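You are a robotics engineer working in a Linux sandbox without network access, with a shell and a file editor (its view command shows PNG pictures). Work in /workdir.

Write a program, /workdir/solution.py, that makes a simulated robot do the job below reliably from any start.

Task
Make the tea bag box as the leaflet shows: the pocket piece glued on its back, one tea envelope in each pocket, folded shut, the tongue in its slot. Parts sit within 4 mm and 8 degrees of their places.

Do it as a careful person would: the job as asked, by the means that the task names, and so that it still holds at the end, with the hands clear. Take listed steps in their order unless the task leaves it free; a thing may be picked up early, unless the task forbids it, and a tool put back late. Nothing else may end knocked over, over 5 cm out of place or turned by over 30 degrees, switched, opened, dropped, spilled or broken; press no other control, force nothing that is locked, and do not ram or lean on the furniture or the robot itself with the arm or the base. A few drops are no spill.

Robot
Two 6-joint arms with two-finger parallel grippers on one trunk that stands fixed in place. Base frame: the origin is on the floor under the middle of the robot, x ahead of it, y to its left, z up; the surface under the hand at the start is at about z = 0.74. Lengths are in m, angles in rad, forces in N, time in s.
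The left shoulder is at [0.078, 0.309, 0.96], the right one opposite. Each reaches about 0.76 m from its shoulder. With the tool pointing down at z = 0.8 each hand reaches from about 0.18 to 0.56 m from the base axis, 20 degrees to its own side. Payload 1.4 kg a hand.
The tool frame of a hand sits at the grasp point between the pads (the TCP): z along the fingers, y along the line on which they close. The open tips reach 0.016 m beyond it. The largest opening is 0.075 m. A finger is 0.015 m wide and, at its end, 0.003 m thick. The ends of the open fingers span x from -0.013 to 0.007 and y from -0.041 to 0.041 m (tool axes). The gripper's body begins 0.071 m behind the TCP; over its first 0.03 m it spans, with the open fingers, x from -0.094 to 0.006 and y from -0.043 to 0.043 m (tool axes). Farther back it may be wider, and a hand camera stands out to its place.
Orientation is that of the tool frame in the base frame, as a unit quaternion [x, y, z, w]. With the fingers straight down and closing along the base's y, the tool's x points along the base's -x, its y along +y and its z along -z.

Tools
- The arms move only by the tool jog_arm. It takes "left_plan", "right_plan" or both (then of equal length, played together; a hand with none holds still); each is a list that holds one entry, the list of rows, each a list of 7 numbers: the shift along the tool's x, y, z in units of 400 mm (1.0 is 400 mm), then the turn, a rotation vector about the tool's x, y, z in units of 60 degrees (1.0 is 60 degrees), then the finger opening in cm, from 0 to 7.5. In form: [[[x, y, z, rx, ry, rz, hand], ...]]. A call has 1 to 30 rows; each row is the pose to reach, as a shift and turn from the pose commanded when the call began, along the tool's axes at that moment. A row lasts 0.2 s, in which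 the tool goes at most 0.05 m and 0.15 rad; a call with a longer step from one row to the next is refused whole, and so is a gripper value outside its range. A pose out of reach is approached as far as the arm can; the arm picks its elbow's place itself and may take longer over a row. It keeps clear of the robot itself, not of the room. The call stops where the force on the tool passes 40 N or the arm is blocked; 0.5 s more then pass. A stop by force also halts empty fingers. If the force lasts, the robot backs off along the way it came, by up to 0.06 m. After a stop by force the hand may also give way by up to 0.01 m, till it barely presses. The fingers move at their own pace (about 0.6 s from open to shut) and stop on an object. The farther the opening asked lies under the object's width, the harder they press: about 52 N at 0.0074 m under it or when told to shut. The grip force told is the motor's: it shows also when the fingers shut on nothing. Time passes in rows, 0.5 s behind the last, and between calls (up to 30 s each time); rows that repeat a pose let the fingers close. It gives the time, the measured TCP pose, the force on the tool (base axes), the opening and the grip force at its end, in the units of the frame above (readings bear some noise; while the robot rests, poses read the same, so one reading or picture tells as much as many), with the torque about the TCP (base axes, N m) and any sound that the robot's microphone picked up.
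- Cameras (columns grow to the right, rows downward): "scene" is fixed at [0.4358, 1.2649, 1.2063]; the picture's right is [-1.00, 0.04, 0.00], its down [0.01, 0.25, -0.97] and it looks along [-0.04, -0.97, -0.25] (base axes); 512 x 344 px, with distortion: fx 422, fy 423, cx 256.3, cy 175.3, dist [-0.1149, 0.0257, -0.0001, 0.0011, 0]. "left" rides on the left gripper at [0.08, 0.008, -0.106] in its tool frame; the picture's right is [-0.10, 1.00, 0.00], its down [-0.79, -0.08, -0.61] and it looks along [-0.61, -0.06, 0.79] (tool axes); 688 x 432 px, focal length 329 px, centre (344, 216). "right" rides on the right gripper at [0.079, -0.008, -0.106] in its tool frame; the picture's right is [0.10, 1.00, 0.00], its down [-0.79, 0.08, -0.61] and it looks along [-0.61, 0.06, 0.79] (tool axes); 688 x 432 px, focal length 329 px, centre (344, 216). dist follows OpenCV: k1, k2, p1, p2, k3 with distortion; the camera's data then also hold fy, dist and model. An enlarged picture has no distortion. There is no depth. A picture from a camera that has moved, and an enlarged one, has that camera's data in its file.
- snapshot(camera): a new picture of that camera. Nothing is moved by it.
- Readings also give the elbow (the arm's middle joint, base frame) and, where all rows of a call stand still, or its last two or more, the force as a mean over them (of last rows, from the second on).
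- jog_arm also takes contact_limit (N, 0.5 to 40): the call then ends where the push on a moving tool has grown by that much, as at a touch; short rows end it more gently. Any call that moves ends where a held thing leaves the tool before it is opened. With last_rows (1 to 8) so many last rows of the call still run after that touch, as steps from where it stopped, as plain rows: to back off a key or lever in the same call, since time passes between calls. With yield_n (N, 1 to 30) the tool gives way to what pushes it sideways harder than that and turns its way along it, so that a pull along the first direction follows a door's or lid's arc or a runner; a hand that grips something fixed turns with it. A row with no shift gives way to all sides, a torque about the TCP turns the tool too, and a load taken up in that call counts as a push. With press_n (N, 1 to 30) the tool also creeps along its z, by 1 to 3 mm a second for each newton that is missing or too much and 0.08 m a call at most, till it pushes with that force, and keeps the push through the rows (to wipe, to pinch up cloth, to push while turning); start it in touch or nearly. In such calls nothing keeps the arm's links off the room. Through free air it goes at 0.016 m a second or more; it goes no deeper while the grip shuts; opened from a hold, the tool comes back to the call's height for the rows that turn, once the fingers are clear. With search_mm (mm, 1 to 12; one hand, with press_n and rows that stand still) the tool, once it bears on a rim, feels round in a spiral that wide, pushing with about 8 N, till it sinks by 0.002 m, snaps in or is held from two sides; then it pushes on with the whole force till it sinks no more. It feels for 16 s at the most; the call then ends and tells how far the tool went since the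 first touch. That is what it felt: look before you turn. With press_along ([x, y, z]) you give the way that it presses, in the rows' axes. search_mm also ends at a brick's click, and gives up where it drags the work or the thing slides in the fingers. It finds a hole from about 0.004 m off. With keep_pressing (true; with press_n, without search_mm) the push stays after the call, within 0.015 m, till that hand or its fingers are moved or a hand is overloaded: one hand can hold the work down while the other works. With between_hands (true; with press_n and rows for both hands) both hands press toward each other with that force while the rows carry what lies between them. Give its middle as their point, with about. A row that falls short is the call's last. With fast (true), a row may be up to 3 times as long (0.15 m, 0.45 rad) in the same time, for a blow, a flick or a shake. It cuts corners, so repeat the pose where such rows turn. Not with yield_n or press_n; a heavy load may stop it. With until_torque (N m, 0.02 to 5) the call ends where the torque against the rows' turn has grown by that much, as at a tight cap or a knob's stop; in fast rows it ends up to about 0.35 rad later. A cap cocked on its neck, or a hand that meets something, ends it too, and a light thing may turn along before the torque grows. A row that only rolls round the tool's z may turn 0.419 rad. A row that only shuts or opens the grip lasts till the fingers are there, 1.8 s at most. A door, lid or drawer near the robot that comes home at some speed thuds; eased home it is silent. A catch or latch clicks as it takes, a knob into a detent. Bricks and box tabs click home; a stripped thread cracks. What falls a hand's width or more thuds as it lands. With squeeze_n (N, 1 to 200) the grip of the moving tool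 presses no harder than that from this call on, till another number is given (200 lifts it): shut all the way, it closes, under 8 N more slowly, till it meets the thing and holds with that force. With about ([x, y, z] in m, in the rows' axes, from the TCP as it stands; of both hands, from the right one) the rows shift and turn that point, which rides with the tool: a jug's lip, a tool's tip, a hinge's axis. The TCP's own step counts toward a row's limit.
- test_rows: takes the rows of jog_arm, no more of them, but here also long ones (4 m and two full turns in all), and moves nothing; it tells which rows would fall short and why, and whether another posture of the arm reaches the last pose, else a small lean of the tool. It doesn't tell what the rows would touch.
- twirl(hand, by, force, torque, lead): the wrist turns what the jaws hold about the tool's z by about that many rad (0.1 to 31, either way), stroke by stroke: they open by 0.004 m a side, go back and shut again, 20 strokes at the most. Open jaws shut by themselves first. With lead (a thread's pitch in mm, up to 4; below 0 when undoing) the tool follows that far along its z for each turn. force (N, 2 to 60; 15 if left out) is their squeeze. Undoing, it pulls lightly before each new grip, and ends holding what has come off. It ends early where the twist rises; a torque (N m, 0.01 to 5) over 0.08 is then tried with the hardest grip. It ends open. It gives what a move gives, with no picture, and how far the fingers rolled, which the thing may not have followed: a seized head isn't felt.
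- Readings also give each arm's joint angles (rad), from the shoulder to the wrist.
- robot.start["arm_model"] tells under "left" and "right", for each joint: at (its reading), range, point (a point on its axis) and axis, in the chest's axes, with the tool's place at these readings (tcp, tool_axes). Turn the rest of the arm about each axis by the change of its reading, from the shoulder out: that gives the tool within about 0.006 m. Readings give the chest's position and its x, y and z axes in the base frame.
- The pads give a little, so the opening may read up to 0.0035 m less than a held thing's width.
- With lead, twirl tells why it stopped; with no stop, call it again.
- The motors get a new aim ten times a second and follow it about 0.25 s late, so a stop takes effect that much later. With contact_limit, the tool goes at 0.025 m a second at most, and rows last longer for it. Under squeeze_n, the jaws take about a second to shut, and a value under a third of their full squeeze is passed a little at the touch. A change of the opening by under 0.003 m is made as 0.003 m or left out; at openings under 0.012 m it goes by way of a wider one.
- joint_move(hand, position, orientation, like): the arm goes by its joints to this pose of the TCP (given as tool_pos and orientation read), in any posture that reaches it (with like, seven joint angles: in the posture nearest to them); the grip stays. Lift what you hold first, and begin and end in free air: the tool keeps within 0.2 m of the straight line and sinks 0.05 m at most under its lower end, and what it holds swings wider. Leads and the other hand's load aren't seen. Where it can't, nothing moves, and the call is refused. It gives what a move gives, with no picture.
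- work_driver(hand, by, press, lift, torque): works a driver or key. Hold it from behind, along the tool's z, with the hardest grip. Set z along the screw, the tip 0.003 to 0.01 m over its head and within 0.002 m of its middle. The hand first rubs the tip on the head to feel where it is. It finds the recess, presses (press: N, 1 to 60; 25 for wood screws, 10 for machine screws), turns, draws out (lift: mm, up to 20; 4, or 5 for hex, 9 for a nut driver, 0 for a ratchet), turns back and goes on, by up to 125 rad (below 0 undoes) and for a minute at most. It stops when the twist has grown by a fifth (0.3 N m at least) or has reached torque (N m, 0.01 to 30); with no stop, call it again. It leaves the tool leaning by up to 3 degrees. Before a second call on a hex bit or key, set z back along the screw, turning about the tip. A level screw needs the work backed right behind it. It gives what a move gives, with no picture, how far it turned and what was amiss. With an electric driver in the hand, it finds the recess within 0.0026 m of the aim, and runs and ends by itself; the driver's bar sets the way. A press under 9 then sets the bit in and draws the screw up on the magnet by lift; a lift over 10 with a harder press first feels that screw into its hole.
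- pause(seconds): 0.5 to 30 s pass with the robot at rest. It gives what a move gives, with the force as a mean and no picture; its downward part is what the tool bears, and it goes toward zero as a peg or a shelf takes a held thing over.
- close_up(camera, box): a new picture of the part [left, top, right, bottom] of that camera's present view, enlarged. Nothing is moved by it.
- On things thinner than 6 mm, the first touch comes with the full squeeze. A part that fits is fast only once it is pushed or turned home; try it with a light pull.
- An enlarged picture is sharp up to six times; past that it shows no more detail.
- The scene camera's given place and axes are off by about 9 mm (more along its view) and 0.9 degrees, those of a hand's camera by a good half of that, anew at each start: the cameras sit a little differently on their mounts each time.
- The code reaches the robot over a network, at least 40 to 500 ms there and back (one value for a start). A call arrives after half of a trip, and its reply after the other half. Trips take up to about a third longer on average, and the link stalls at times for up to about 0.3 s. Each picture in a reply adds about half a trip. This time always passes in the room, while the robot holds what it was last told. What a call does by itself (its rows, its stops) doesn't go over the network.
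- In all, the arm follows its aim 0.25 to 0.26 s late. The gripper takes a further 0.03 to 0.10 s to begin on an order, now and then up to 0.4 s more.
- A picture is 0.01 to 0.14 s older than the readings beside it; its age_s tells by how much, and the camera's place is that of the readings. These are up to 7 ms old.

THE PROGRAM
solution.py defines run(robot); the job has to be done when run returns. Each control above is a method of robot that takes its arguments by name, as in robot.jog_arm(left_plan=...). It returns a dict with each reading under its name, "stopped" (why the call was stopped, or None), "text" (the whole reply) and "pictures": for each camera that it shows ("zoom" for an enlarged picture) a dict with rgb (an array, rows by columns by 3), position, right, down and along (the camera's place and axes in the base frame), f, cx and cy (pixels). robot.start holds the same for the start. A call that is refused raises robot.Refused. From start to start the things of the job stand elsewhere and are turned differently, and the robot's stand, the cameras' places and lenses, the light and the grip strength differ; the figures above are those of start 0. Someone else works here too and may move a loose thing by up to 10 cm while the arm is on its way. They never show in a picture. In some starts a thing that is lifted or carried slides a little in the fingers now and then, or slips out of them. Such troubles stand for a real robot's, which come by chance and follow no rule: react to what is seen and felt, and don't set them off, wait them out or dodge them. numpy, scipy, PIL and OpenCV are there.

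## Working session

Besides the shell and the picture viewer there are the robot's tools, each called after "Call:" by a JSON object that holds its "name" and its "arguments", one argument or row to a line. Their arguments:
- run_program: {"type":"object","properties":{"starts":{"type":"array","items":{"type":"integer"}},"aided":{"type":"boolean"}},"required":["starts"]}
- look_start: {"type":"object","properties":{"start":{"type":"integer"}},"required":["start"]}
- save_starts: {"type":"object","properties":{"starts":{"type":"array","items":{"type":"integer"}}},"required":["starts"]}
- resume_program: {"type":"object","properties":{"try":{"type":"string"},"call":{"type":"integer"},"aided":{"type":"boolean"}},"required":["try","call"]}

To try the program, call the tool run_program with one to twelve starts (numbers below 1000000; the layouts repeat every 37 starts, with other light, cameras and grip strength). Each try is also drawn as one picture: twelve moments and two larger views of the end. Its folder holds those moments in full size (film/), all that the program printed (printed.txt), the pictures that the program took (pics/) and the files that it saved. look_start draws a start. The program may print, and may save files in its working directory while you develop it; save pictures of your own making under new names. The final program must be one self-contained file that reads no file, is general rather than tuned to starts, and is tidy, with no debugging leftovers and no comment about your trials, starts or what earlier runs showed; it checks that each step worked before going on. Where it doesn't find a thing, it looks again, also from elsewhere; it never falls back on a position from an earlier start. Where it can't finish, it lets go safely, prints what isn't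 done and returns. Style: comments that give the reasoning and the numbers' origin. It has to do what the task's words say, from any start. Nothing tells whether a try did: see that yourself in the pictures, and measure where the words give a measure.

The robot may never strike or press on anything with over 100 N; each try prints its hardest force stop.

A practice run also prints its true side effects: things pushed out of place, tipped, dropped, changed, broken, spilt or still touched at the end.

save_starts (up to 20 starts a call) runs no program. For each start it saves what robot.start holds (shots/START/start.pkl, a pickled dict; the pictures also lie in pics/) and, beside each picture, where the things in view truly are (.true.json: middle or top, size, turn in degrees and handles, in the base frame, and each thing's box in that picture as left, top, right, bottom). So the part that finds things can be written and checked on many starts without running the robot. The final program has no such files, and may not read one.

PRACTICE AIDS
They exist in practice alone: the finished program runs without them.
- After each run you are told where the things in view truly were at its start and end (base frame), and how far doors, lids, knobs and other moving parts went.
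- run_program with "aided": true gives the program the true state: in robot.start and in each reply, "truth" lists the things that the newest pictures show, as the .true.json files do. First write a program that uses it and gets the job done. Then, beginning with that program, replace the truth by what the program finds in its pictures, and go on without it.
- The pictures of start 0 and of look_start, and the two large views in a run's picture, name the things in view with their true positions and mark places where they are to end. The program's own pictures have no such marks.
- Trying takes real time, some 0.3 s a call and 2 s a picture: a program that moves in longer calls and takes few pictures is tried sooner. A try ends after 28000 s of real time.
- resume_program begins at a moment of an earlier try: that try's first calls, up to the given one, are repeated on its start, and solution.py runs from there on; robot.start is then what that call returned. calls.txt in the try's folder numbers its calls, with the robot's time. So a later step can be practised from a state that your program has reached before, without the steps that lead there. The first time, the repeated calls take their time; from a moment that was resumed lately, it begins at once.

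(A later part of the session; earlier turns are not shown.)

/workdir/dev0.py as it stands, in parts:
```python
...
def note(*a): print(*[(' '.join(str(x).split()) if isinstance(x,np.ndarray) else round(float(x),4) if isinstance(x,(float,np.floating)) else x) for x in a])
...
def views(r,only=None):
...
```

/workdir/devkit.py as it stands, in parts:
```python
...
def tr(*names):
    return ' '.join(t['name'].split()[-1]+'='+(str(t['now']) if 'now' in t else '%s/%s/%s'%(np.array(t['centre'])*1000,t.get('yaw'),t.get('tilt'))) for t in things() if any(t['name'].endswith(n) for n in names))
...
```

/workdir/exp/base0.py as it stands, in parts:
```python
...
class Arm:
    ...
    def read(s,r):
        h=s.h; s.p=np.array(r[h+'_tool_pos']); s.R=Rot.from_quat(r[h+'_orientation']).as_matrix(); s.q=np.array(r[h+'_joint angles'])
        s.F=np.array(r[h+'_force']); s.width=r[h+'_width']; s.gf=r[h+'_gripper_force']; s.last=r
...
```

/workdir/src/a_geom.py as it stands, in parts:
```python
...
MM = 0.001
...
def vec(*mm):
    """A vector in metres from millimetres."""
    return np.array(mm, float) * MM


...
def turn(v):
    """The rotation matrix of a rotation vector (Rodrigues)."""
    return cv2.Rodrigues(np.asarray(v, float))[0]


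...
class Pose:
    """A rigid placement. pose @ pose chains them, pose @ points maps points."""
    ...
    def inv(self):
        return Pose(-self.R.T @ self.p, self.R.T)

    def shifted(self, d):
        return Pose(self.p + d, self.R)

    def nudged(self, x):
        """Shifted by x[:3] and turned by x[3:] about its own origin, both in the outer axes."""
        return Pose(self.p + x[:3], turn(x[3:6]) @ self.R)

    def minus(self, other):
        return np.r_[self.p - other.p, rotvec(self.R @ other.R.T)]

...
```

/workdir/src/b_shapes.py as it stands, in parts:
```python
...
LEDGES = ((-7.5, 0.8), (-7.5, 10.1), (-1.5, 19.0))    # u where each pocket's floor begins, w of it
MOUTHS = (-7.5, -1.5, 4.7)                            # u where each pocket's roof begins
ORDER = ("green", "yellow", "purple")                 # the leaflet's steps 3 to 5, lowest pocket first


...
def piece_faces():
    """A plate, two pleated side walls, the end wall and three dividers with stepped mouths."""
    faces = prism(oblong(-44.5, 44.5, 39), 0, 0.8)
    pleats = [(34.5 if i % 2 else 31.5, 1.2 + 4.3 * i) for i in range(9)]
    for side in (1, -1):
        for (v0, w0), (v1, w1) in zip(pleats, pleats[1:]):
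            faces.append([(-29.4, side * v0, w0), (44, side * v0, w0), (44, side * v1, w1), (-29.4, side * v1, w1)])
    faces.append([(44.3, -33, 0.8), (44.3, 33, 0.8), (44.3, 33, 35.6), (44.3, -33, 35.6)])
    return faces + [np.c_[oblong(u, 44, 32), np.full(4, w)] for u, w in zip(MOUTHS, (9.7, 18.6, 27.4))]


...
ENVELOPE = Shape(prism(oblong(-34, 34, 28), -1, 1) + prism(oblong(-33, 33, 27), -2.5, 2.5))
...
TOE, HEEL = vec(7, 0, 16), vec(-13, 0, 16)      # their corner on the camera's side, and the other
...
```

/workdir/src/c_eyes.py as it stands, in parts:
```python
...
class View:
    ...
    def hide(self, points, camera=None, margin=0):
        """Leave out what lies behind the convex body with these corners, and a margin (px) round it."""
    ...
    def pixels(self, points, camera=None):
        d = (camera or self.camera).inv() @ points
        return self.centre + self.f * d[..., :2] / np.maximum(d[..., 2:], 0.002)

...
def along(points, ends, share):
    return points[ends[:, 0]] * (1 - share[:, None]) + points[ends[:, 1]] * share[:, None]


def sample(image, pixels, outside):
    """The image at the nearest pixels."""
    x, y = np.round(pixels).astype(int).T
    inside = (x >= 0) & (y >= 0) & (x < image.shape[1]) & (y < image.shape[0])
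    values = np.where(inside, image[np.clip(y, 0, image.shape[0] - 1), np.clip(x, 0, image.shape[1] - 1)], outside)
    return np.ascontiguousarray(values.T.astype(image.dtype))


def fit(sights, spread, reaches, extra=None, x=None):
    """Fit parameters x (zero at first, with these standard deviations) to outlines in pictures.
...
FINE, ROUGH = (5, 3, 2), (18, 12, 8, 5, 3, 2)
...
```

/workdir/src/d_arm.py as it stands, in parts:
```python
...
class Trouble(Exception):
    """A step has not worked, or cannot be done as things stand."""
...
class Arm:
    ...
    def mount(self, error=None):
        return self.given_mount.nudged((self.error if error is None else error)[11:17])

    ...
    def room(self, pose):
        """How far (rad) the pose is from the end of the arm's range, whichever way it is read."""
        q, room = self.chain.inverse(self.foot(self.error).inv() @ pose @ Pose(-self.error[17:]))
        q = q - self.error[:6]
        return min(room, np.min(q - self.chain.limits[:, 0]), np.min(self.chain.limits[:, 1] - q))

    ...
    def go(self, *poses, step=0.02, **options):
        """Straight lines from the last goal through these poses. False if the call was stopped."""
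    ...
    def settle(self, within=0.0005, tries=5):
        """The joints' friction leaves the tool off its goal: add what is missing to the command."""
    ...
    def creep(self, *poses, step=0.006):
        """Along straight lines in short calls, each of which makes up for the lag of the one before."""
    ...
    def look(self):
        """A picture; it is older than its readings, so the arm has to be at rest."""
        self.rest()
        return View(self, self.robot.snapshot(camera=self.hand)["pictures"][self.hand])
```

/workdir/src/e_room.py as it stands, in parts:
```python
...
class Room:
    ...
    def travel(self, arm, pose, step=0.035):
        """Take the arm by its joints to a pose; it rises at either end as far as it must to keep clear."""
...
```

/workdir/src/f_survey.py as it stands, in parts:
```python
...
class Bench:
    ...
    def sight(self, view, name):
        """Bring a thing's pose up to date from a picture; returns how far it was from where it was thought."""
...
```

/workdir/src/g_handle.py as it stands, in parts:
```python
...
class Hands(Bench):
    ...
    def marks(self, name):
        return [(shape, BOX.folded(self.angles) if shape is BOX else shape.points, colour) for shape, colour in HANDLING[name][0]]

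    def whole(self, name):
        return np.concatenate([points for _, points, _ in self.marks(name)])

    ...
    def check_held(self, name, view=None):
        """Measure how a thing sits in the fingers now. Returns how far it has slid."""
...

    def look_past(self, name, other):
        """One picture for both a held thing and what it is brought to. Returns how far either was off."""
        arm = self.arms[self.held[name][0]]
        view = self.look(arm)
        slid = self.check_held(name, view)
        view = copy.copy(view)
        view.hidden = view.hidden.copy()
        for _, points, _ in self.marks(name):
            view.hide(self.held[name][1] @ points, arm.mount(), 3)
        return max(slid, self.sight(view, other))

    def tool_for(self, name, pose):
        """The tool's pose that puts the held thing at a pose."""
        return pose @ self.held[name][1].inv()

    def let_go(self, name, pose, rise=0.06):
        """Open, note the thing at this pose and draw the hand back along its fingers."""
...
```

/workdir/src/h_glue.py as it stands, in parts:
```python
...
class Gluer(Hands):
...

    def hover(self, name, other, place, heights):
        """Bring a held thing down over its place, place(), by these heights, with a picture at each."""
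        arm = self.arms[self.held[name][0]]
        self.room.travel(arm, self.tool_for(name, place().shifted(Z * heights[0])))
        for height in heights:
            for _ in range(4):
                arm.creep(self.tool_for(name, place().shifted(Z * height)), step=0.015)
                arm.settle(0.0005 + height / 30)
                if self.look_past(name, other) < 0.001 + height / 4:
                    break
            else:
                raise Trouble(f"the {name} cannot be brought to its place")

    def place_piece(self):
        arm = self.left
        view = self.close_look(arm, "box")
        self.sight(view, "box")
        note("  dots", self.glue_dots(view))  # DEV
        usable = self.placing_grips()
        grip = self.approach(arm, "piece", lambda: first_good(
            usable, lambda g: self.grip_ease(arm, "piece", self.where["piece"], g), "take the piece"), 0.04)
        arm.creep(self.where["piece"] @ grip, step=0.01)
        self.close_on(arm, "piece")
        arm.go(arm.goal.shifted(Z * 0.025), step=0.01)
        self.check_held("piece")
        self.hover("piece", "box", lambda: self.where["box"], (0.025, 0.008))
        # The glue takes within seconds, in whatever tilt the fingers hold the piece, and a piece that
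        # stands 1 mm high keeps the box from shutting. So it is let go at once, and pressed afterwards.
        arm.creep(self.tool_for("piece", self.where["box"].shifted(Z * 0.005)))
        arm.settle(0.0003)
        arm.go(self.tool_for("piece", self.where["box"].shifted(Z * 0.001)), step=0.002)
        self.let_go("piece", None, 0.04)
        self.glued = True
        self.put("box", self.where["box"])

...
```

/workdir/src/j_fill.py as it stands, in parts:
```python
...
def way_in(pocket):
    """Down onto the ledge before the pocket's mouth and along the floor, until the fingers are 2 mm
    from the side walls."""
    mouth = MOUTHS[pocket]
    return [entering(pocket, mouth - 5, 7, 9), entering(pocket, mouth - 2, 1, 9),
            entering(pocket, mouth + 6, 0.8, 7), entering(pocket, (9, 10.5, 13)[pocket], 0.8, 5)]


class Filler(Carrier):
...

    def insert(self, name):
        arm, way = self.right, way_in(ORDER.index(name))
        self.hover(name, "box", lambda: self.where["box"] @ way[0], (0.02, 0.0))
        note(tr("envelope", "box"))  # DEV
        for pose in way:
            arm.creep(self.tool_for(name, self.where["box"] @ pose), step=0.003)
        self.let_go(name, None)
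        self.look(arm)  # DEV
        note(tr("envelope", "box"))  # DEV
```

```bash
cd /workdir && cat src/k_fold.py devkit.py dev0.py m1.py o
```

```text
# ------------------------------------------------------------------------------------------------
# Steps 6 to 9: folding. The box lies across the robot, and each hand works on the wing on its own
# side with the tips of its shut fingers, leaning outward so that the two hands keep apart.
# ------------------------------------------------------------------------------------------------
STRIP = -38         # u of the bare strip of the piece's plate, where a fingertip holds the box down


def leaning(box, point, lean):
    """The tool's pose with TIP at a point of the box's frame, the fingers' ends along the creases,
    the camera toward the robot and the hand leaning toward +u."""
    R = about(Y, lean) @ pointing(-90 * np.sign(box.R[1, 0]))
    return box @ Pose(point - R @ TIP, R)


def resting(box, u, w, lean):
    """The same with the lower edge of the fingers' ends at u and w."""
    return leaning(box, vec(u, 0, w) - about(Y, lean) @ vec(3 * np.sign(lean), 0, 0), lean)


def pushing(box, angles, crease, distance, lean, gap=0.0):
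    """The same with the fingers' ends (6 mm thick together) on the outside of the front or the flap,
    at a distance from its crease. While the panel is less steep than the fingers' flank (which
    tapers by 14 degrees), its far edge lies on the flank instead."""
    (u, way), end = CREASES[crease], FRONT_END if crease == FRONT else CREASES[TONGUE][0]
    R = about(Y, -way * max(angles[crease - 1] + angles[crease], 104 - abs(lean)))
    offset = vec(u + way * distance - end, 0, -gap - 3 * abs(R[:, 2] @ about(Y, lean)[:, 0]))
    return leaning(box, panel_frames(angles)[crease + 1] @ vec(end, 0, -CARD) + R @ offset, lean)


def between(*stations, step=10):
    """Angles on the way through these, at most step degrees apart."""
    way = [np.array(stations[0], float)]
    for station in stations[1:]:
        way += list(np.linspace(way[-1], station, int(np.abs(way[-1] - station).max() / step) + 2)[1:])
    return way


class Folder(Filler):
    def folding_hands(self, box):
        """The hand on the front's side and the one on the top's."""
        return (self.left, self.right) if box.R[1, 0] > 0 else (self.right, self.left)

    def fold_ease(self, box):
        front, top = self.folding_hands(box)
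        poses = {front: [leaning(box, vec(u, 0, w), 45) for u, w in ((150, 25), (100, 95), (20, 105), (-10, 60), (15, 38))],
                 top: [leaning(box, vec(u, 0, w), lean) for u, w, lean in
                       ((-135, 25, -50), (-116, 8, 35), (-110, 3, -45), (STRIP, 0, -35), (-50, 80, -45), (-20, 40, -30))]}
        return min(self.room.ease(arm, poses[arm], ("box", "table"), 0.0) for arm in poses)

    def seat_envelopes(self):
        """Tipped steeply over its bottom crease, the box lets the envelopes slide home."""
        places = [p for p in self.free_places() if abs(p.R[1, 0]) > 0.7]
        places = sorted(places, key=lambda p: np.linalg.norm(p.minus(self.where["box"]) * (1, 1, 1, 0, 0, 0.1)))
        places = [p for p in places if self.fold_ease(p) > 0.8]
        note("  fold places", len(places))  # DEV
        pose = self.take_box_to([[p, tipped(p, BOTTOM, 30), tipped(p, BOTTOM, 57)] for p in places])[0]
        arm = self.arms[self.held["box"][0]]
        self.tip_box(pose, BOTTOM, 57)
        self.set_down(pose)

    def hold_down(self, arm, u, w, lean, force):
        """Set the shut fingertips on a level part of the box and press."""
        pose = resting(self.where["box"], u, w, lean)
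        arm.creep(pose.shifted(Z * 0.004), step=0.012)
        arm.settle()
        if arm.press(-Z, force, 0.012) is None:
            raise Trouble("the fingertips have not met the box")
        note("  holding", arm.hand, (arm.pose.p - pose.p) @ self.where["box"].R / MM, arm.force)  # DEV

    def sweep(self, arm, crease, *stations):
        """Push a wing through these stations: the angles of its two creases, the fingertips' distance
        from the outer one, and the hand's lean."""
        for *pair, distance, lean in between(*stations):
            angles = self.angles.copy()
            angles[crease - 1:crease + 1] = pair
            arm.creep(pushing(self.where["box"], angles, crease, distance, lean), step=0.012)
            if DEBUG: self.robot.snapshot(camera=arm.hand); note(np.array(pair), distance, tr(*HING), arm.force)  # DEV

    def fold_front(self):
        """One hand holds the box down. The other comes under the front and pushes the bottom up until
        it meets the piece; it slides down the upright front, folds that over and stays on it."""
        arm, holder = self.folding_hands(self.where["box"])
        holder.opening = arm.opening = 0
        self.park(arm)
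        self.room.travel(holder, leaning(self.where["box"], vec(STRIP, 0, 0), -35) @ back(0.08))
        self.measure_creases(self.look(holder))
        self.hold_down(holder, STRIP, 0.8, -35, 3)
        self.measure_creases(self.look(holder), 1)
        box, (bottom, front) = self.where["box"], self.angles[:2]
        start = pushing(box, self.angles - 12 * np.eye(5)[BOTTOM], FRONT, 70, 45)
        self.room.travel(arm, start.shifted(box.R @ vec(50, 0, 10)))
        arm.creep(start, step=0.02)
        self.sweep(arm, FRONT, (bottom - 12, front, 70, 45), (bottom + 5, front + 2, 70, 45), (90, 8, 70, 45),
                   (90, 12, 22, 45), (90, 58, 20, 45), (90, 78, 20, 48))
        self.hold_down(arm, 28, 38, 48, 4)
        self.angles[:2] = 90, 90
        holder.go(holder.goal @ back(0.07), step=0.01)
        self.measure_creases(self.look(holder), 2)

    def bend_tongue(self):
        """The tongue goes into its slot only if it stays at a right angle, so it is creased to about 155 degrees."""
        arm = self.folding_hands(self.where["box"])[1]

        def fork(lean, gap, top=None):
            """The fingers on either side of the tongue, their ends short of its crease by gap."""
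            angles = self.angles if top is None else (0, 0, top, 0, 0)
            crease = panel_frames(angles)[FLAP + 1] @ vec(CREASES[TONGUE][0], 0, -CARD / 2)
            return leaning(self.where["box"], crease, lean) @ back(gap * MM)

        def wipe(u, w, lean):
            """The inner finger's lowest edge at w, and at u from the crease of the flat flap."""
            return leaning(self.where["box"], vec(CREASES[TONGUE][0] + u, 0, w) - about(Y, lean) @ vec(9, 0, 0), lean)

        def st(tag): self.robot.snapshot(camera=arm.hand); note(tag, tr(*HING), arm.force)  # DEV
        # It is taken between the fingertips and turned up.
        arm.opening = 1.6
        arm.go(fork(-50, 70), fork(-50, 40), step=0.015)
        self.measure_creases(self.look(arm), 3)
        arm.creep(fork(-50, 14), step=0.015)
        arm.settle()
        self.measure_creases(self.look(arm), 2)
        arm.creep(fork(-50, 1.5), step=0.005)
        arm.fingers(0.3, squeeze_n=200)
        st("forked")  # DEV
        arm.creep(fork(22, 1.5), step=0.02)
        st("rolled")  # DEV
        # The inner finger presses the flap on the table, and the outer one wipes the tongue over and down.
        arm.fingers(1.2)
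        arm.creep(wipe(8, 4, 22))
        arm.settle()
        if arm.press(-Z, 2, 0.012) is None:
            raise Trouble("the fingertips have not met the flap")
        w = (self.where["box"].inv() @ arm.pose @ TIP)[2] / MM - 9 * np.sin(np.radians(22)) + 0.4
        st(w)  # DEV
        arm.creep(wipe(8, w, 22), wipe(20, w, 22), wipe(21, w, 7), step=0.003)
        st("wiped")  # DEV
        # That has flattened the top's crease, so the wing is raised again by the tongue.
        arm.creep(wipe(18, w + 4, 12), fork(5, 9, 3), fork(5, 2.5, 3))
        arm.settle()
        arm.fingers(0, squeeze_n=8)
        st("pinched")  # DEV
        arm.creep(fork(20, 2.5, 17), fork(36, 2.5, 34), step=0.01)
        st("raised")  # DEV
        arm.fingers(1.6)
        arm.go(fork(36, 30, 34), step=0.008)
        self.angles[TOP:] = 13, 1, 88
        st("bent")  # DEV

    def sight_slot(self, view, spread):
        slot = self.slot
        sights = [(view, shape, colour, lambda x, shape=shape, camera=view.camera: (slot.nudged(x) @ shape.points, camera))
                  for shape, colour in ((SLIT, "dark"), (OVAL, "white"))]
        x, shares = fit(sights, spread, ROUGH)
        note("  slot", shares, x[:3] @ slot.R / MM, np.degrees(x[5]))  # DEV
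        if shares.max() < 0.5:
            raise Trouble("the slot is not to be made out")
        self.slot = slot.nudged(x)

    def feel_front(self):
        box = self.where["box"]
        arm = self.folding_hands(box)[1]
        self.slot = Pose(box @ vec(-15.5, 0, 37.5), about(Z, box.yaw))
        arm.opening = 0
        arm.go(leaning(box, vec(-60, 0, 75), 0), step=0.015)
        arm.creep(resting(self.slot, -12, 12, 0), step=0.03)
        self.sight_slot(self.look(arm), (0.01, 0.01, 0.002, 1e-4, 1e-4, 0.03))
        arm.creep(resting(self.slot, -12, 3, 0))
        arm.settle()
        if arm.press(-Z, 2, 0.012) is None:
            raise Trouble("the fingertips have not met the box")
        note("  front at", self.slot.inv() @ arm.pose @ TIP / MM, arm.force)  # DEV
        self.slot = self.slot.shifted(Z * (arm.pose @ TIP - self.slot.p)[2])
        arm.go(resting(self.slot, -12, 15, 0))

    def fold_top(self):
        box = self.where["box"]
        holder, arm = self.folding_hands(box)
        arm.go(leaning(box, vec(-140, 0, 40), -45), step=0.015)
        self.measure_creases(self.look(arm), 2)
        box, (top, flap) = self.where["box"], self.angles[TOP:TONGUE]
        start = pushing(box, self.angles, FLAP, 21.5, -45)
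        start = start.shifted(Z * max(0, TABLE + 0.003 - (start @ TIP)[2]))
        arm.creep(start.shifted(box.R @ vec(-15, 0, 0)), step=0.012)
        arm.settle()
        arm.creep(start)
        self.sweep(arm, FLAP, (top + 5, flap + 1, 21.5, -45), (30, 5, 21.5, -45), (90, 6, 21.5, -45), (93, 15, 21.5, -45), (92, 60, 21.5, -26))

    def tuck(self):
        holder, arm = self.folding_hands(self.slot)

        def hook(u, w, lean=3):
            """The rear finger's inner edge at u and w."""
            return leaning(self.slot, vec(u, 0, w) + about(Y, lean) @ vec(7, 0, 0), lean)

        def look(w):
            """Where the tongue's crease is, and how far that is ahead of the rear finger."""
            view = self.look(arm)
            bare = copy.copy(view)
            bare.hidden = view.hidden.copy()
            bare.hide(self.slot @ (np.array([(u, v, w) for u in (-9, 7) for v in (-14, 14) for w in (1, 4)]) * MM))
            self.sight_slot(bare, (0.003, 0.003, 0.0002, 1e-4, 1e-4, 0.01))
            u = (self.slot.inv() @ arm.pose @ TIP)[0] / MM - 7
            slope = about(Y, -2.9 * (w - 1))
            pose, share = locate([view], PRINT, "white", self.slot @ Pose(vec(u, 0, w) + slope @ vec(11, 0, 0), slope),
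                                 (0.004, 0.004, 0.0005, 0.01, 0.01, 0.02))
            crease = (self.slot.inv() @ pose.p)[0] / MM
            note("  crease", share, crease, crease - u, (self.slot.inv() @ arm.pose @ TIP) / MM, tr(*HING), arm.force)  # DEV
            return crease, crease - u

        arm.opening = 1.4
        arm.creep(hook(-11, 11, -26), hook(-10, 9.5, -12), hook(-10, 9, 0), hook(-14, 8.5), step=0.004)
        crease, reach = look(8.5)
        for u, w, tries in ((-3.2, 8.5, 5), (-2.8, 7, 3), (-2, 5, 1), (-1, 3.5, 1), (0, 2, 1), (0, 0.5, 1), (0, -1, 1), (0, -2.5, 1)):
            for _ in range(tries):
                arm.creep(hook(u - reach, w), step=0.004)
                if w > 3:
                    arm.settle()
                note("aim", u, w)  # DEV
                crease, seen = look(w)
                reach = seen if w > 6 else reach
                if abs(crease - u) < 0.6:
                    break


DEBUG = True  # DEV
Job = Folder  # DEV

# ---------------- DEV HARNESS ----------------
import pickle,base64,zlib,traceback,sys
np.set_printoptions(precision=2,suppress=True,linewidth=200)
_out=open('out.txt','w'); _R=[None]
def note(*a):
    r=_R[0]; print('#%d t%.0f'%(r.n,r.t),*[(' '.join(str(x).split()) if isinstance(x,np.ndarray) else round(float(x),4) if isinstance(x,(float,np.floating)) else x) for x in a],file=_out,flush=True)
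class Log:
    def __init__(s,robot,n=0):
        s.r=robot; s.start=robot.start; s.Refused=robot.Refused; s.log=[]; s.n=n; s.t=robot.start.get('time',0); s.truth=robot.start.get('truth'); s.pics=0
    def __getattr__(s,name):
        def f(**kw):
            s.n+=1; r=getattr(s.r,name)(**kw); s.t=r.get('time',s.t)
            if r.get('truth'): s.truth=r['truth']
            ex=[l for l in r['text'].split('\n') if not l.startswith(('time','left','right','chest','taken','stops so far')) and 'times; it has' not in l]
            if ex: note('   !!',ex)
            s.log.append((s.n,name,kw,{k:v for k,v in r.items() if k not in('pictures','text')})); return r
        return f
def things():
    T=_R[0].truth or []; return T['things'] if isinstance(T,dict) else T
def tr(*names):
    return ' '.join(t['name'].split()[-1]+'='+(str(t['now']) if 'now' in t else '%s/%s/%s'%(np.array(t['centre'])*1000,t.get('yaw'),t.get('tilt'))) for t in things() if any(t['name'].endswith(n) for n in names))
HING=('box','bottom','front','top','flap','tongue')
def enc(o):
    if isinstance(o,Pose): return ('POSE',o.p,o.R)
    if isinstance(o,dict): return {k:enc(v) for k,v in o.items()}
    if isinstance(o,(list,tuple)): return type(o)(enc(v) for v in o)
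    return o
def dec(o):
    if isinstance(o,tuple) and len(o)==3 and isinstance(o[0],str) and o[0]=='POSE': return Pose(o[1],o[2])
    if isinstance(o,dict): return {k:dec(v) for k,v in o.items()}
    if isinstance(o,(list,tuple)): return type(o)(dec(v) for v in o)
    return o
def armstate(a): return enc({k:v for k,v in vars(a).items() if k not in('robot','chain')})
def ck(job,tag):
    st=dict(n=_R[0].n,t=_R[0].t,model=job.model_,arms={h:armstate(a) for h,a in job.arms.items()},blocks=enc(job.room.blocks),
            job=enc({k:v for k,v in vars(job).items() if k not in('robot','arms','left','right','room','model_','pictured')}))
    pickle.dump(st,open(f'ck_{tag}.pkl','wb')); note('== checkpoint',tag)
def restore(cls,robot,st):
    job=cls.__new__(cls); job.robot=robot; job.arms={}; job.model_=st['model']
    for h in('left','right'):
        a=job.arms[h]=Arm.__new__(Arm); a.robot=robot; a.chain=Chain(st['model'],h); vars(a).update(dec(st['arms'][h]))
    job.left,job.right=job.arms['left'],job.arms['right']; job.room=Room(job.arms); job.room.blocks=dec(st['blocks']); vars(job).update(dec(st['job'])); job.pictured={}; return job
_views=[]
_vinit=View.__init__
def _vi(s,arm,picture):
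    _vinit(s,arm,picture); _views.append(dict(n=_R[0].n,hand=arm.hand,arm=armstate(arm),pos=list(picture['position']),truth=_R[0].truth))
if 'OFFLINE' not in globals(): View.__init__=_vi
def scene(tag,p,w=70):
    robot=_R[0]; c=JOB[0].model_['scene']; d=np.array(p)-c['position']; z=d@c['along']; W,H=c['size']
    u=c['cx']+c['f']*(d@c['right'])/z; v=c['cy']+c['f']*(d@c['down'])/z; hh=w*H/W
    u=np.clip(u,w,W-w); v=np.clip(v,hh,H-hh)
    robot.close_up(camera='scene',box=[int(u-w),int(v-hh),int(u+w),int(v+hh)]); note(tag,tr(*HING))
JOB=[None]
def run(robot):
    cls=globals().get('Job',Bench)
    if CHECKPOINT:
        st=pickle.loads(zlib.decompress(base64.b64decode(CHECKPOINT))); robot=_R[0]=Log(robot,st['n']); robot.t=st['t']; job=restore(cls,robot,st)
    else:
        robot=_R[0]=Log(robot); job=cls(robot); c=robot.start['pictures']['scene']
        job.model_={k:robot.start[k] for k in('arm_model','chest position','chest axes')}
        job.model_['scene']={**{k:v for k,v in c.items() if k!='rgb'},'size':c['rgb'].shape[1::-1]}
    JOB[0]=job
    try: main(job)
    except Exception: note('CRASH',traceback.format_exc())
    finally: note('end cpu',time.process_time()); pickle.dump({'model':job.model_,'log':robot.log,'views':_views},open('log.pkl','wb'))
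# offline helpers
import pickle,json,glob,sys,os
OFFLINE=1
for f in sorted(glob.glob('/workdir/src/[a-y]_*.py')): exec(compile(open(f).read(),f,'exec'),globals())
_cwd=os.getcwd(); os.chdir('/tmp'); exec(open('/workdir/devkit.py').read()); os.chdir(_cwd)
def note(*a): print(*[(' '.join(str(x).split()) if isinstance(x,np.ndarray) else round(float(x),4) if isinstance(x,(float,np.floating)) else x) for x in a])
class Fake:
    def __init__(s,st): s.start=st
def truth(s):
    T={}
    for f in glob.glob(f'/workdir/shots/{s}/pics/*.true.json'):
        d=json.load(open(f)); d=d['things'] if isinstance(d,dict) else d
        for t in d: T[t['name']+str(np.round(t['centre'][0],2)) if 'envelope' in t['name'] else t['name']]=t
    return T
def pic(f):
    c=json.load(open(f[:-4]+'.json')); c['rgb']=cv2.imread(f)[...,::-1].copy(); return c
def rundir(r): return glob.glob(f'/workdir/runs/{r}*')[0]
def views(r,only=None):
    "call number -> View, with the arm as it was then"
    d=rundir(r); lg=pickle.load(open(d+'/log.pkl','rb')); out={}
    files=sorted((f for f in glob.glob(d+'/pics/*.png') if f.endswith(('left.png','right.png')) and '/000_' not in f),key=lambda f:int(os.path.basename(f).split('_')[0]))
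    poss=np.array([json.load(open(f[:-4]+'.json'))['position'] for f in files]); k=0
    for v in lg['views']:
        if only and v['n'] not in only: continue
        d=np.linalg.norm(poss-v['pos'],axis=1); d[:k]+=1e-6; k=int(np.argmin(d)); f=files[k]; k+=1
        a=Arm.__new__(Arm); a.chain=Chain(lg['model'],v['hand']); vars(a).update(dec(v["arm"])); a.error=np.r_[a.error,np.zeros(20-len(a.error))]; w=out[v['n']]=View(a,pic(f)); w.truth=v['truth']; w.file=f
    return out
def job_at(r,tag): return restore(globals().get('Job',Bench),None,pickle.load(open(rundir(r)+f'/ck_{tag}.pkl','rb')))
def draw(view,shape,points,img=None,col=(0,255,255)):
    img=view.rgb.copy() if img is None else img
    for p in view.outline(shape,points,view.camera)[2]: cv2.circle(img,tuple(np.round(p).astype(int)),0,col,-1)
    return img
def show(imgs,cols=2,scale=1):
    imgs=[cv2.resize(i,None,fx=scale,fy=scale,interpolation=cv2.INTER_AREA if scale<1 else cv2.INTER_CUBIC) for i in imgs]
    while len(imgs)%cols: imgs.append(imgs[0]*0)
    cv2.imwrite('/tmp/m.png',np.vstack([np.hstack(imgs[i:i+cols]) for i in range(0,len(imgs),cols)])[...,::-1])
def main(job):
    job.survey(); note(tr('box','piece','glue','envelope')); ck(job,'cal')
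    job.park(job.right)
    job.lay_piece(); note(tr('piece')); ck(job,'laid')
    job.take_bottle(); note(tr('glue')); job.glue(); job.return_bottle(); note(tr('glue')); ck(job,'glue')
    job.place_piece(); note(tr('piece','box')); ck(job,'piece')
#!/bin/bash
# print the log of the newest (or the named) run
d=$(ls -d /workdir/runs/${1}* | tail -1); echo $d; grep -v ' spot \| view \|   left \|   right \|^    ' $d/out.txt | cut -c1-${2:-200}
```

```bash
cd /workdir && ./o 047 260 | tail -90; cat t20.py; ls runs/047*/ | head -30; ls start0/pics
```

```text
#393 t538   ease look at the box 3.0089
#396 t541   creases 0.9902 ([340.6  64.8 741.1] mm, [ 1.  -0.7 72.3] deg) [ 0.29 0.22 12.1 0. 0. ] box=[342.  61. 741.]/162.0/0 bottom=0.5 top=10.7 flap=1.3 front=-0.1
#396 t541 box=[342.  61. 741.]/162.0/0 bottom=0.5 top=10.7 flap=1.3 front=-0.1
#396 t541 == checkpoint top
#397 t543   ease take the green envelope 1.0536
#401 t548   sight green 0.9826 ([ 489.4 -246.4  778.4] mm, [-115.9   21.   115.9] deg) [-1.97 -0.73 0.77]
#409 t556   sight green 0.9767 ([ 488.8 -247.1  778.1] mm, [-115.9   21.   116. ] deg) [-0.56 -0.75 -0.32]
#413 t559   sight green 0.9844 ([ 488.6 -247.2  777.9] mm, [-115.9   21.   116.1] deg) [-0.21 -0.04 -0.14]
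#418 t567   shut on green 0.0558 6.2 [ 0. -0.3 1.6]
#419 t569 envelope=[ 487. -249.  809.]/-110.0/90 envelope=[ 318. -187.  782.]/-110.0/90 envelope=[ 402. -218.  782.]/-110.0/90
#419 t569   ease lay the green down 1.1337
#419 t569   lay ([433.   -7.  742.5] mm, [  0.    0.  115.1] deg) 10
#424 t577   held green 0.993 ([11.9  0.4 26.3] mm, [-162.9    0.2  -76.2] deg) [0.94 0.41 0.64] [-0.08 -0.01 -0.03]
#429 t584   sight green 1.0 ([432.8  -8.8 740.2] mm, [ -0.1   0.  115.8] deg) [-0.2 -1.81 -2.32]
#432 t592   sight green 1.0 ([429.6  -4.6 740.2] mm, [ -0.7   0.3 115.9] deg) [-3.13 4.21 0.07]
#443 t603   sight green 1.0 ([430.7  -6.2 740.8] mm, [ -0.3  -0.1 115.8] deg) [ 1.07 -1.57 0.5 ]
#451 t611   table at 737.3058 [-3.5 -2.3 5.4]
#454 t616   shut on green 0.0554 6.3 [-0.6 -1.4 5.3]
#457 t619   held green 0.8958 ([-16.5   0.3  29.4] mm, [  -0.2 -144.2    0.2] deg) [ 1.81 0.35 -0.97] [-0.09 -0.54 -0.08]
#462 t625   unmoved -3 0.3586
#462 t625   held green 0.8687 ([-18.3   0.3  27.1] mm, [  -0.3 -151.5    0.2] deg) [-1.8 -0.08 -2.28] [ 0.04 -7.31 -0.03]
#462 t625   sight box 0.7919 ([342.4  65.3 740.5] mm, [ 0.4 -0.8 71.9] deg) [ 1.72 0.52 -0.62]
#466 t629   unmoved 0 0.9071
#466 t629   sight box 0.7955 ([341.2  66.9 740.6] mm, [ 0.4 -0.8 72.1] deg) [-1.16 1.57 0.15]
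#471 t633   unmoved 0 0.8925
#471 t633   sight box 0.79 ([341.2  66.9 740.4] mm, [ 0.3 -0.9 72.2] deg) [-0.02 -0.06 -0.21]
#471 t633 box=[343.  61. 741.]/162.0/0 envelope=[327.  19. 756.]/162.0/8 envelope=[ 318. -187.  782.]/-110.0/90 envelope=[ 402. -218.  782.]/-110.0/90
#487 t651 box=[344.  65. 741.]/164.0/0 envelope=[334.  38. 746.]/162.0/2 envelope=[ 318. -187.  782.]/-110.0/90 envelope=[ 402. -218.  782.]/-110.0/90
#487 t651 == checkpoint green
#487 t651   ease take the yellow envelope 1.3465
#490 t656   sight yellow 0.9914 ([ 317.9 -183.4  780.1] mm, [-115.4   21.4  116.3] deg) [0.11 0.01 1.41]
#499 t665   sight yellow 0.8397 ([ 317.9 -182.7  780.9] mm, [-116.1   20.1  117.2] deg) [0.07 0.71 0.78]
#504 t672   shut on yellow 0.0558 9.0 [ 0.1 -0.3 0.2]
#505 t674 envelope=[334.  38. 746.]/162.0/2 envelope=[ 318. -187.  810.]/-110.0/90 envelope=[ 402. -218.  782.]/-110.0/90
#505 t674   ease lay the yellow down 1.167
#505 t674   lay ([433.   -5.  742.5] mm, [  0.    0.  115.1] deg) 25
#509 t680   held yellow 0.9919 ([ 6.2  0.4 31.1] mm, [-150.9   -0.8  -97.7] deg) [0.03 0.36 2.12] [-0.08 -0.95 0.35]
#514 t688   sight yellow 1.0 ([432.8  -6.  742.7] mm, [ -0.1   0.  115.9] deg) [-0.17 -0.97 0.19]
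#518 t697   sight yellow 1.0 ([431.   -4.1 741.6] mm, [ -0.1  -0.1 116. ] deg) [-1.83 1.9 -1.09]
#527 t705   sight yellow 1.0 ([431.4  -4.4 741.5] mm, [  0.   -0.3 115.9] deg) [ 0.44 -0.31 -0.13]
#535 t714   table at 737.3094 [-0.8 -1.2 4.5]
#538 t718   shut on yellow 0.0554 6.0 [-1.3 -0.5 2.8]
#541 t721   held yellow 0.9451 ([-18.6   0.5  30. ] mm, [  -0.6 -144.4    0.6] deg) [ 0.84 0.51 -0.78] [-0.11 -0.52 -0.22]
#546 t727   unmoved -1 0.5302
#546 t727   sight box 0.7953 ([344.3  68.1 740.3] mm, [ 0.3 -0.8 74.1] deg) [ 3.17 1.28 -0.09]
#555 t736   unmoved -5 0.105
#555 t736   held yellow 0.7528 ([-15.1   0.5  32.6] mm, [  -0.2 -137.8    0.9] deg) [3.52 0.02 2.55] [-0.21 6.61 0.33]
#555 t736   sight box 0.7282 ([346.   69.7 739.9] mm, [ 0.4 -0.8 74.3] deg) [ 1.71 1.57 -0.37]
#560 t740   unmoved -5 0.5688
#560 t740   held yellow 0.7528 ([-15.1   0.5  32.6] mm, [  -0.2 -137.8    1. ] deg) [ 0. -0. -0.] [-0.01 0.04 0.02]
#560 t740   sight box 0.5266 ([346.2  69.4 739.8] mm, [ 0.3 -0.6 74.2] deg) [ 0.16 -0.31 -0.14]
#560 t740 box=[346.  65. 741.]/164.0/0 envelope=[336.  38. 746.]/162.0/2 envelope=[334.  29. 781.]/165.0/23 envelope=[ 402. -218.  782.]/-110.0/90
#574 t756 box=[346.  65. 741.]/164.0/0 envelope=[336.  38. 746.]/162.0/2 envelope=[340.  43. 763.]/165.0/19 envelope=[ 402. -218.  782.]/-110.0/90
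#574 t756 == checkpoint yellow
#574 t756   ease take the purple envelope 3.647
#577 t761   sight purple 0.9913 ([ 404.5 -215.6  779. ] mm, [-116.    21.   115.9] deg) [ 5.43 -1.23 -4.01]
#582 t766   sight purple 0.9771 ([ 404.5 -215.6  778.4] mm, [-115.8   21.2  115.9] deg) [-0.01 0.03 -0.6 ]
#587 t774   shut on purple 0.0558 7.0 [0.4 0.3 0.4]
#588 t776 envelope=[336.  38. 746.]/162.0/2 envelope=[340.  43. 763.]/165.0/19 envelope=[ 402. -217.  810.]/-111.0/90
#588 t776   ease lay the purple down 1.1321
#588 t776   lay ([446.9  -7.7 742.5] mm, [  0.    0.  111.2] deg) 10
#592 t782   held purple 0.9932 ([13.   0.4 25.4] mm, [-162.8   -0.1  -76.5] deg) [0.78 0.44 0.37] [-0.11 -0.16 0.01]
#599 t792   sight purple 1.0 ([446.   -9.1 740.1] mm, [ -0.1   0.1 111.3] deg) [-0.9 -1.47 -2.37]
#602 t800   sight purple 1.0 ([443.6  -5.1 741.5] mm, [ -0.6   0.3 111.3] deg) [-2.41 4.01 1.34]
#613 t811   sight purple 0.9907 ([444.2  -6.2 740.9] mm, [ -0.4   0.1 111.2] deg) [ 0.59 -1.08 -0.55]
#626 t824   table at 737.6547 [ 0. -0.5 4.9]
#629 t828   shut on purple 0.0554 8.3 [-0.5 0.6 2.7]
#632 t831   held purple 0.914 ([-16.5  -0.3  29.3] mm, [   0.  -144.3    0.3] deg) [ 2.55 -0.29 -1.59] [-0.02 -0.56 0.04]
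#638 t838   unmoved 0 0.7588
#638 t838   sight box 0.9539 ([346.5  69.9 740.4] mm, [ 0.5 -0.6 74.2] deg) [0.25 0.48 0.64]
#645 t844   unmoved -4 0.3613
#645 t844   held purple 0.866 ([-18.6   0.   27.8] mm, [  -0.  -151.5    0.4] deg) [-2.12 0.34 -1.54] [-0.07 -7.2 0.01]
#645 t844   sight box 0.8286 ([345.   70.3 740.2] mm, [ 0.3 -0.9 74.5] deg) [-1.5 0.4 -0.19]
#653 t851   unmoved -6 0.4026
#653 t851   held purple 0.8713 ([-20.4   0.2  25.3] mm, [   0.1 -159.7    0.4] deg) [-1.75 0.14 -2.49] [-0.01 -8.18 0.09]
#653 t851   sight box 0.8398 ([345.3  70.  740.6] mm, [ 0.6 -0.9 74.4] deg) [ 0.38 -0.29 0.37]
#658 t856   unmoved -3 0.5619
#658 t856   held purple 0.8396 ([-20.7   0.4  22.3] mm, [   0.3 -165.7    0.7] deg) [-0.3 0.19 -2.95] [-0.1 -6. 0.19]
#658 t856   sight box 0.8773 ([344.5  70.7 740.1] mm, [ 0.5 -1.  74.5] deg) [-0.82 0.74 -0.52]
#664 t862   unmoved -4 0.4688
#664 t862   held purple 0.7542 ([-20.5   0.5  18.7] mm, [   0.2 -173.1    0.8] deg) [ 0.22 0.1 -3.62] [-0.05 -7.4 -0.03]
#664 t862   sight box 0.8182 ([344.8  70.9 740. ] mm, [ 0.3 -0.8 74.5] deg) [ 0.28 0.23 -0.06]
#664 t862 CRASH Traceback (most recent call last):
  File "solution.py", line 1894, in run
  File "solution.py", line 1902, in main
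  File "solution.py", line 1596, in insert
  File "solution.py", line 1411, in hover
<run_path>.Trouble: the purple cannot be brought to its place

#664 t862 end cpu 8.1024
exec(open('dev0.py').read())
V=views(sys.argv[1]); ks=[int(k) for k in sys.argv[3:]]; x0,y0,w,h=eval(sys.argv[2])
show([cv2.putText(V[k].rgb[y0:y0+h,x0:x0+w].copy(),str(k),(2,12),0,.4,(255,255,0)) for k in ks],3,510/w)
calls.txt
ck_green.pkl
ck_top.pkl
ck_yellow.pkl
film
film.png
log.pkl
out.txt
pics
printed.txt
solution.py
000_left.json
000_left.png
000_right.json
000_right.png
000_scene.json
000_scene.png
```

```bash
cd /workdir && python3 t20.py 047 140,40,408,300 457 462 471 487 541 546 555 560 574 && sed -n 455,490p runs/047*/calls.txt | cut -c1-150 | head -5
```

```text
455 617.6 s jog_arm
456 618.8 s pause
457 619.0 s snapshot
458 621.9 s jog_arm
459 622.8 s jog_arm
```

View /tmp/m.png

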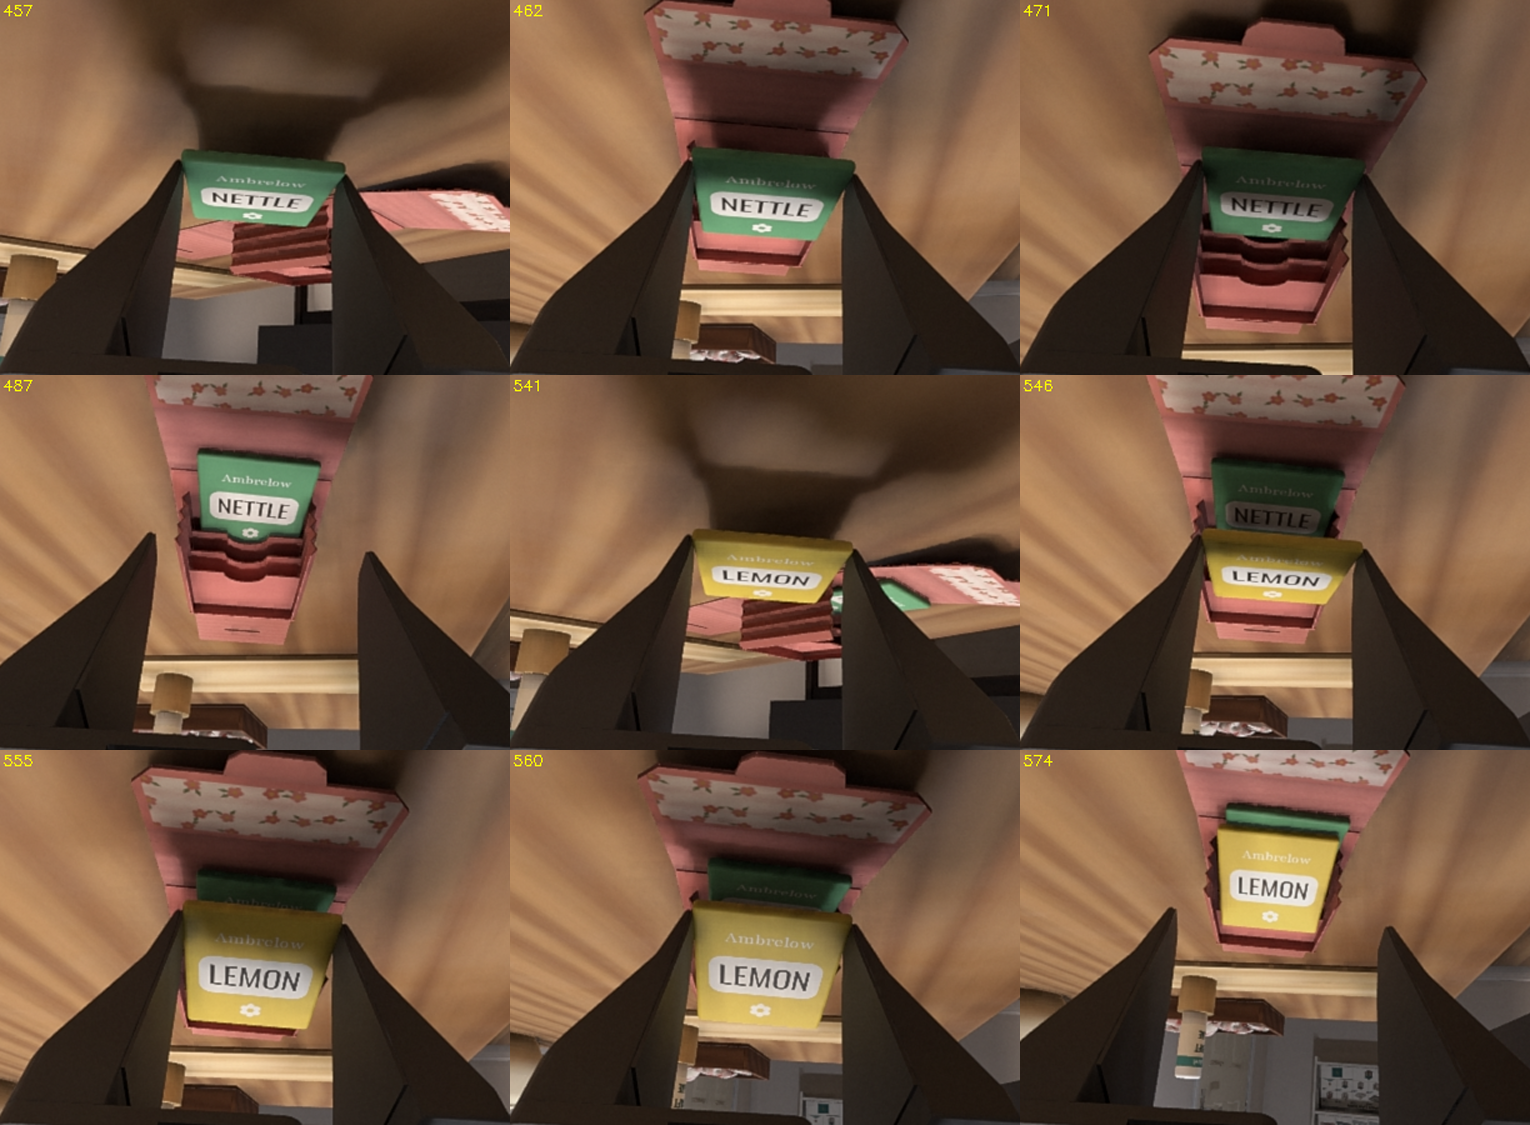

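```bash
cd /workdir
python3 - <<'E'
import re
p='src/h_glue.py'; s=open(p).read()
a=s.index('    def hover('); b=s.index('    def place_piece(')
s=s[:a]+'''    def hover(self, name, other, place, stages):
        """Bring a held thing down over its place, place(), by stages (height, tolerance). At each it is
        moved until a picture shows it that near."""
        arm, points = self.arms[self.held[name][0]], self.whole(name)
        self.room.travel(arm, self.tool_for(name, place().shifted(Z * stages[0][0])))
        for height, within in stages:
            for k in range(6):
                arm.creep(self.tool_for(name, place().shifted(Z * height)), step=0.015)
                arm.settle(within / 3)
                self.look_past(name, other)
                miss = arm.pose @ self.held[name][1] @ points - place().shifted(Z * height) @ points
                note("  hover", height, np.linalg.norm(miss[:, :2], axis=1).mean() / MM, miss.mean(0) / MM)  # DEV
                if np.linalg.norm(miss[:, :2], axis=1).mean() < within * (1 + k / 4):
                    break
            else:
                raise Trouble(f"the {name} cannot be brought to its place")

'''+s[b:]
s=s.replace('(0.025, 0.008))','((0.025, 0.006), (0.008, 0.0012)))')
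open(p,'w').write(s)

p='src/b_shapes.py'; s=open(p).read()
s=s.replace('''MOUTHS = (-7.5, -1.5, 4.7)                            # u where each pocket's roof begins
''','''MOUTHS = (-7.5, -1.5, 4.7)                            # u where each pocket's roof begins
ROOFS = (9.7, 18.6, 27.4)                             # and its w
''').replace('zip(MOUTHS, (9.7, 18.6, 27.4))','zip(MOUTHS, ROOFS)')
open(p,'w').write(s)

p='src/j_fill.py'; s=open(p).read()
a=s.index('    def insert(')
s=s[:a]+'''    def under_roof(self, view, name):
        """Whether an envelope's colour runs up to the edge of its pocket's roof, beside the notch, and no farther."""
        pocket, mask = ORDER.index(name), view.mask(name)
        before, beyond = (sample(mask, view.pixels(self.where["box"] @ (np.array(
            [(MOUTHS[pocket] + u, side * v, ROOFS[pocket]) for v in range(20, 25) for side in (-1, 1)]) * MM)), 0).mean() for u in (-5, 3.5))
        note("  roof", name, before, beyond)  # DEV
        return before > 0.5 > beyond

    def insert(self, name):
        """The side walls leave the envelope 3 mm on either side, so it is lined up while it is over them."""
        arm, pocket = self.right, ORDER.index(name)
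        way, held = way_in(pocket), self.held[name][1]
        self.hover(name, "box", lambda: self.where["box"] @ way[0], (((37 - LEDGES[pocket][1]) * MM, 0.0013), (0.0, 0.002)))
        note(tr("envelope", "box"))  # DEV
        if np.linalg.norm(self.held[name][1].minus(held)[3:]) > 0.2:
            raise Trouble(f"the {name} envelope has turned in the fingers")
        for pose in way:
            arm.creep(self.tool_for(name, self.where["box"] @ pose), step=0.003)
        # The box is light and may have been pushed along.
        for _ in range(3):
            view = self.look(arm)
            self.sight(self.past(view, name), "box")
            depth = (self.where["box"].inv() @ arm.pose @ self.held[name][1] @ vec(34, 0, 0))[0] / MM - MOUTHS[pocket]
            note("  depth", depth, tr("envelope", "box"))  # DEV
            if depth > 6:
                break
            arm.creep(self.tool_for(name, self.where["box"] @ way[-1]), step=0.003)
        if depth <= 6 or not self.under_roof(view, name):
            raise Trouble(f"the {name} envelope has not gone into its pocket")
        self.let_go(name, None)
        self.under_roof(self.look(arm), name)  # DEV
        note(tr("envelope", "box"))  # DEV
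'''
open(p,'w').write(s)

p='src/g_handle.py'; s=open(p).read()
a=s.index('    def look_past('); b=s.index('    def tool_for(')
s=s[:a]+'''    def past(self, view, name):
        """A picture with a held thing left out."""
        view = copy.copy(view)
        view.hidden = view.hidden.copy()
        for _, points, _ in self.marks(name):
            view.hide(self.held[name][1] @ points, view.arm.mount(), 3)
        return view

    def look_past(self, name, other):
        """One picture for both a held thing and what it is brought to. Returns how far either was off."""
        view = self.look(self.arms[self.held[name][0]])
        slid = self.check_held(name, view)
        return max(slid, self.sight(self.past(view, name), other))

'''+s[b:]
open(p,'w').write(s)
E
cat > /tmp/t.py <<'E'
exec(open('dev0.py').read())
V=views('047',[457,462,471,541,546,555,560,632,645,653,658,664])
H0=Pose(vec(-18.6,0.5,30),turn(np.radians([-.6,-144.4,.6])))
for k in (457,462,541,546,555,645,653,664):
    v=V[k]; out=[]
    for dr in (0,0.25,-0.25,-.5,-.75):
        st=Pose(TOE)@Pose(R=turn(Y*dr))@Pose(-TOE)@H0
        sights=[(v,ENVELOPE,'green' if k<500 else 'yellow' if k<600 else 'purple',lambda x:(Pose().nudged(x)@st@ENVELOPE.points,v.arm.mount()))]
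        x,sh=fit(sights,(0.005,0.001,0.005,0.01,0.1,0.01),ROUGH); P=Pose().nudged(x)@st
        out.append((dr,round(sh[0],2),round(np.degrees(P.minus(H0)[4]),1),np.round((P.inv()@TOE)/MM,1)[[0,2]]))
    print(k,*out)
E
python3 /tmp/t.py
```

```text
457 (0, np.float64(0.91), np.float64(0.2), array([-27. ,  -2.8])) (0.25, np.float64(0.73), np.float64(14.8), array([-28.4,  -1.1])) (-0.25, np.float64(0.57), np.float64(-22.7), array([-27.4,  -5.4])) (-0.5, np.float64(0.56), np.float64(-22.9), array([-27.8,  -4.9])) (-0.75, np.float64(0.48), np.float64(-32.7), array([-29.8,  -3.4]))
462 (0, np.float64(0.89), np.float64(-7.1), array([-27.8,  -2.1])) (0.25, np.float64(0.66), np.float64(12.5), array([-26.7,  -0.8])) (-0.25, np.float64(0.88), np.float64(-7.1), array([-27.7,  -2.2])) (-0.5, np.float64(0.47), np.float64(-28.2), array([-31.4,   0.8])) (-0.75, np.float64(0.66), np.float64(-48.8), array([-30.5,  -2. ]))
541 (0, np.float64(0.93), np.float64(-0.0), array([-28.9,  -3.5])) (0.25, np.float64(0.83), np.float64(14.2), array([-27.8,  -2.7])) (-0.25, np.float64(0.47), np.float64(-17.6), array([-36.1,   1.5])) (-0.5, np.float64(0.47), np.float64(-17.6), array([-28.1,  -5.9])) (-0.75, np.float64(0.47), np.float64(-38.2), array([-33. ,  -1.3]))
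546 (0, np.float64(0.96), np.float64(-0.5), array([-29.5,  -2.9])) (0.25, np.float64(0.82), np.float64(13.7), array([-27.7,  -2.4])) (-0.25, np.float64(0.47), np.float64(-15.1), array([-39.9,   4.9])) (-0.5, np.float64(0.57), np.float64(-28.6), array([-31.2,  -3. ])) (-0.75, np.float64(0.58), np.float64(-28.8), array([-31.4,  -2.7]))
555 (0, np.float64(0.75), np.float64(6.6), array([-27.5,  -2.5])) (0.25, np.float64(0.78), np.float64(6.3), array([-29.5,  -1.9])) (-0.25, np.float64(0.89), np.float64(-25.5), array([-30.3,  -2.9])) (-0.5, np.float64(0.88), np.float64(-25.6), array([-30.4,  -2.9])) (-0.75, np.float64(0.68), np.float64(-40.3), array([-31.8,  -1.5]))
645 (0, np.float64(0.87), np.float64(-7.1), array([-28.2,  -1.9])) (0.25, np.float64(0.66), np.float64(12.4), array([-26.3,  -0.9])) (-0.25, np.float64(0.88), np.float64(-7.1), array([-28.2,  -1.9])) (-0.5, np.float64(0.64), np.float64(-29.4), array([-36.3,   7.9])) (-0.75, np.float64(0.37), np.float64(-44.1), array([-31.2,   0.6]))
653 (0, np.float64(0.87), np.float64(-15.3), array([-28.8,  -0.9])) (0.25, np.float64(0.76), np.float64(9.9), array([-29. ,   0.5])) (-0.25, np.float64(0.87), np.float64(-15.3), array([-28.8,  -0.9])) (-0.5, np.float64(0.87), np.float64(-15.3), array([-28.8,  -0.9])) (-0.75, np.float64(0.57), np.float64(-49.5), array([-31.2,   4.2]))
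664 (0, np.float64(0.73), np.float64(6.2), array([-30.6,   2.5])) (0.25, np.float64(0.73), np.float64(6.3), array([-29.9,   2.2])) (-0.25, np.float64(0.74), np.float64(-28.9), array([-28.,  -0.])) (-0.5, np.float64(0.75), np.float64(-29.0), array([-28.1,   0.1])) (-0.75, np.float64(0.75), np.float64(-29.1), array([-28.2,   0.2]))
```

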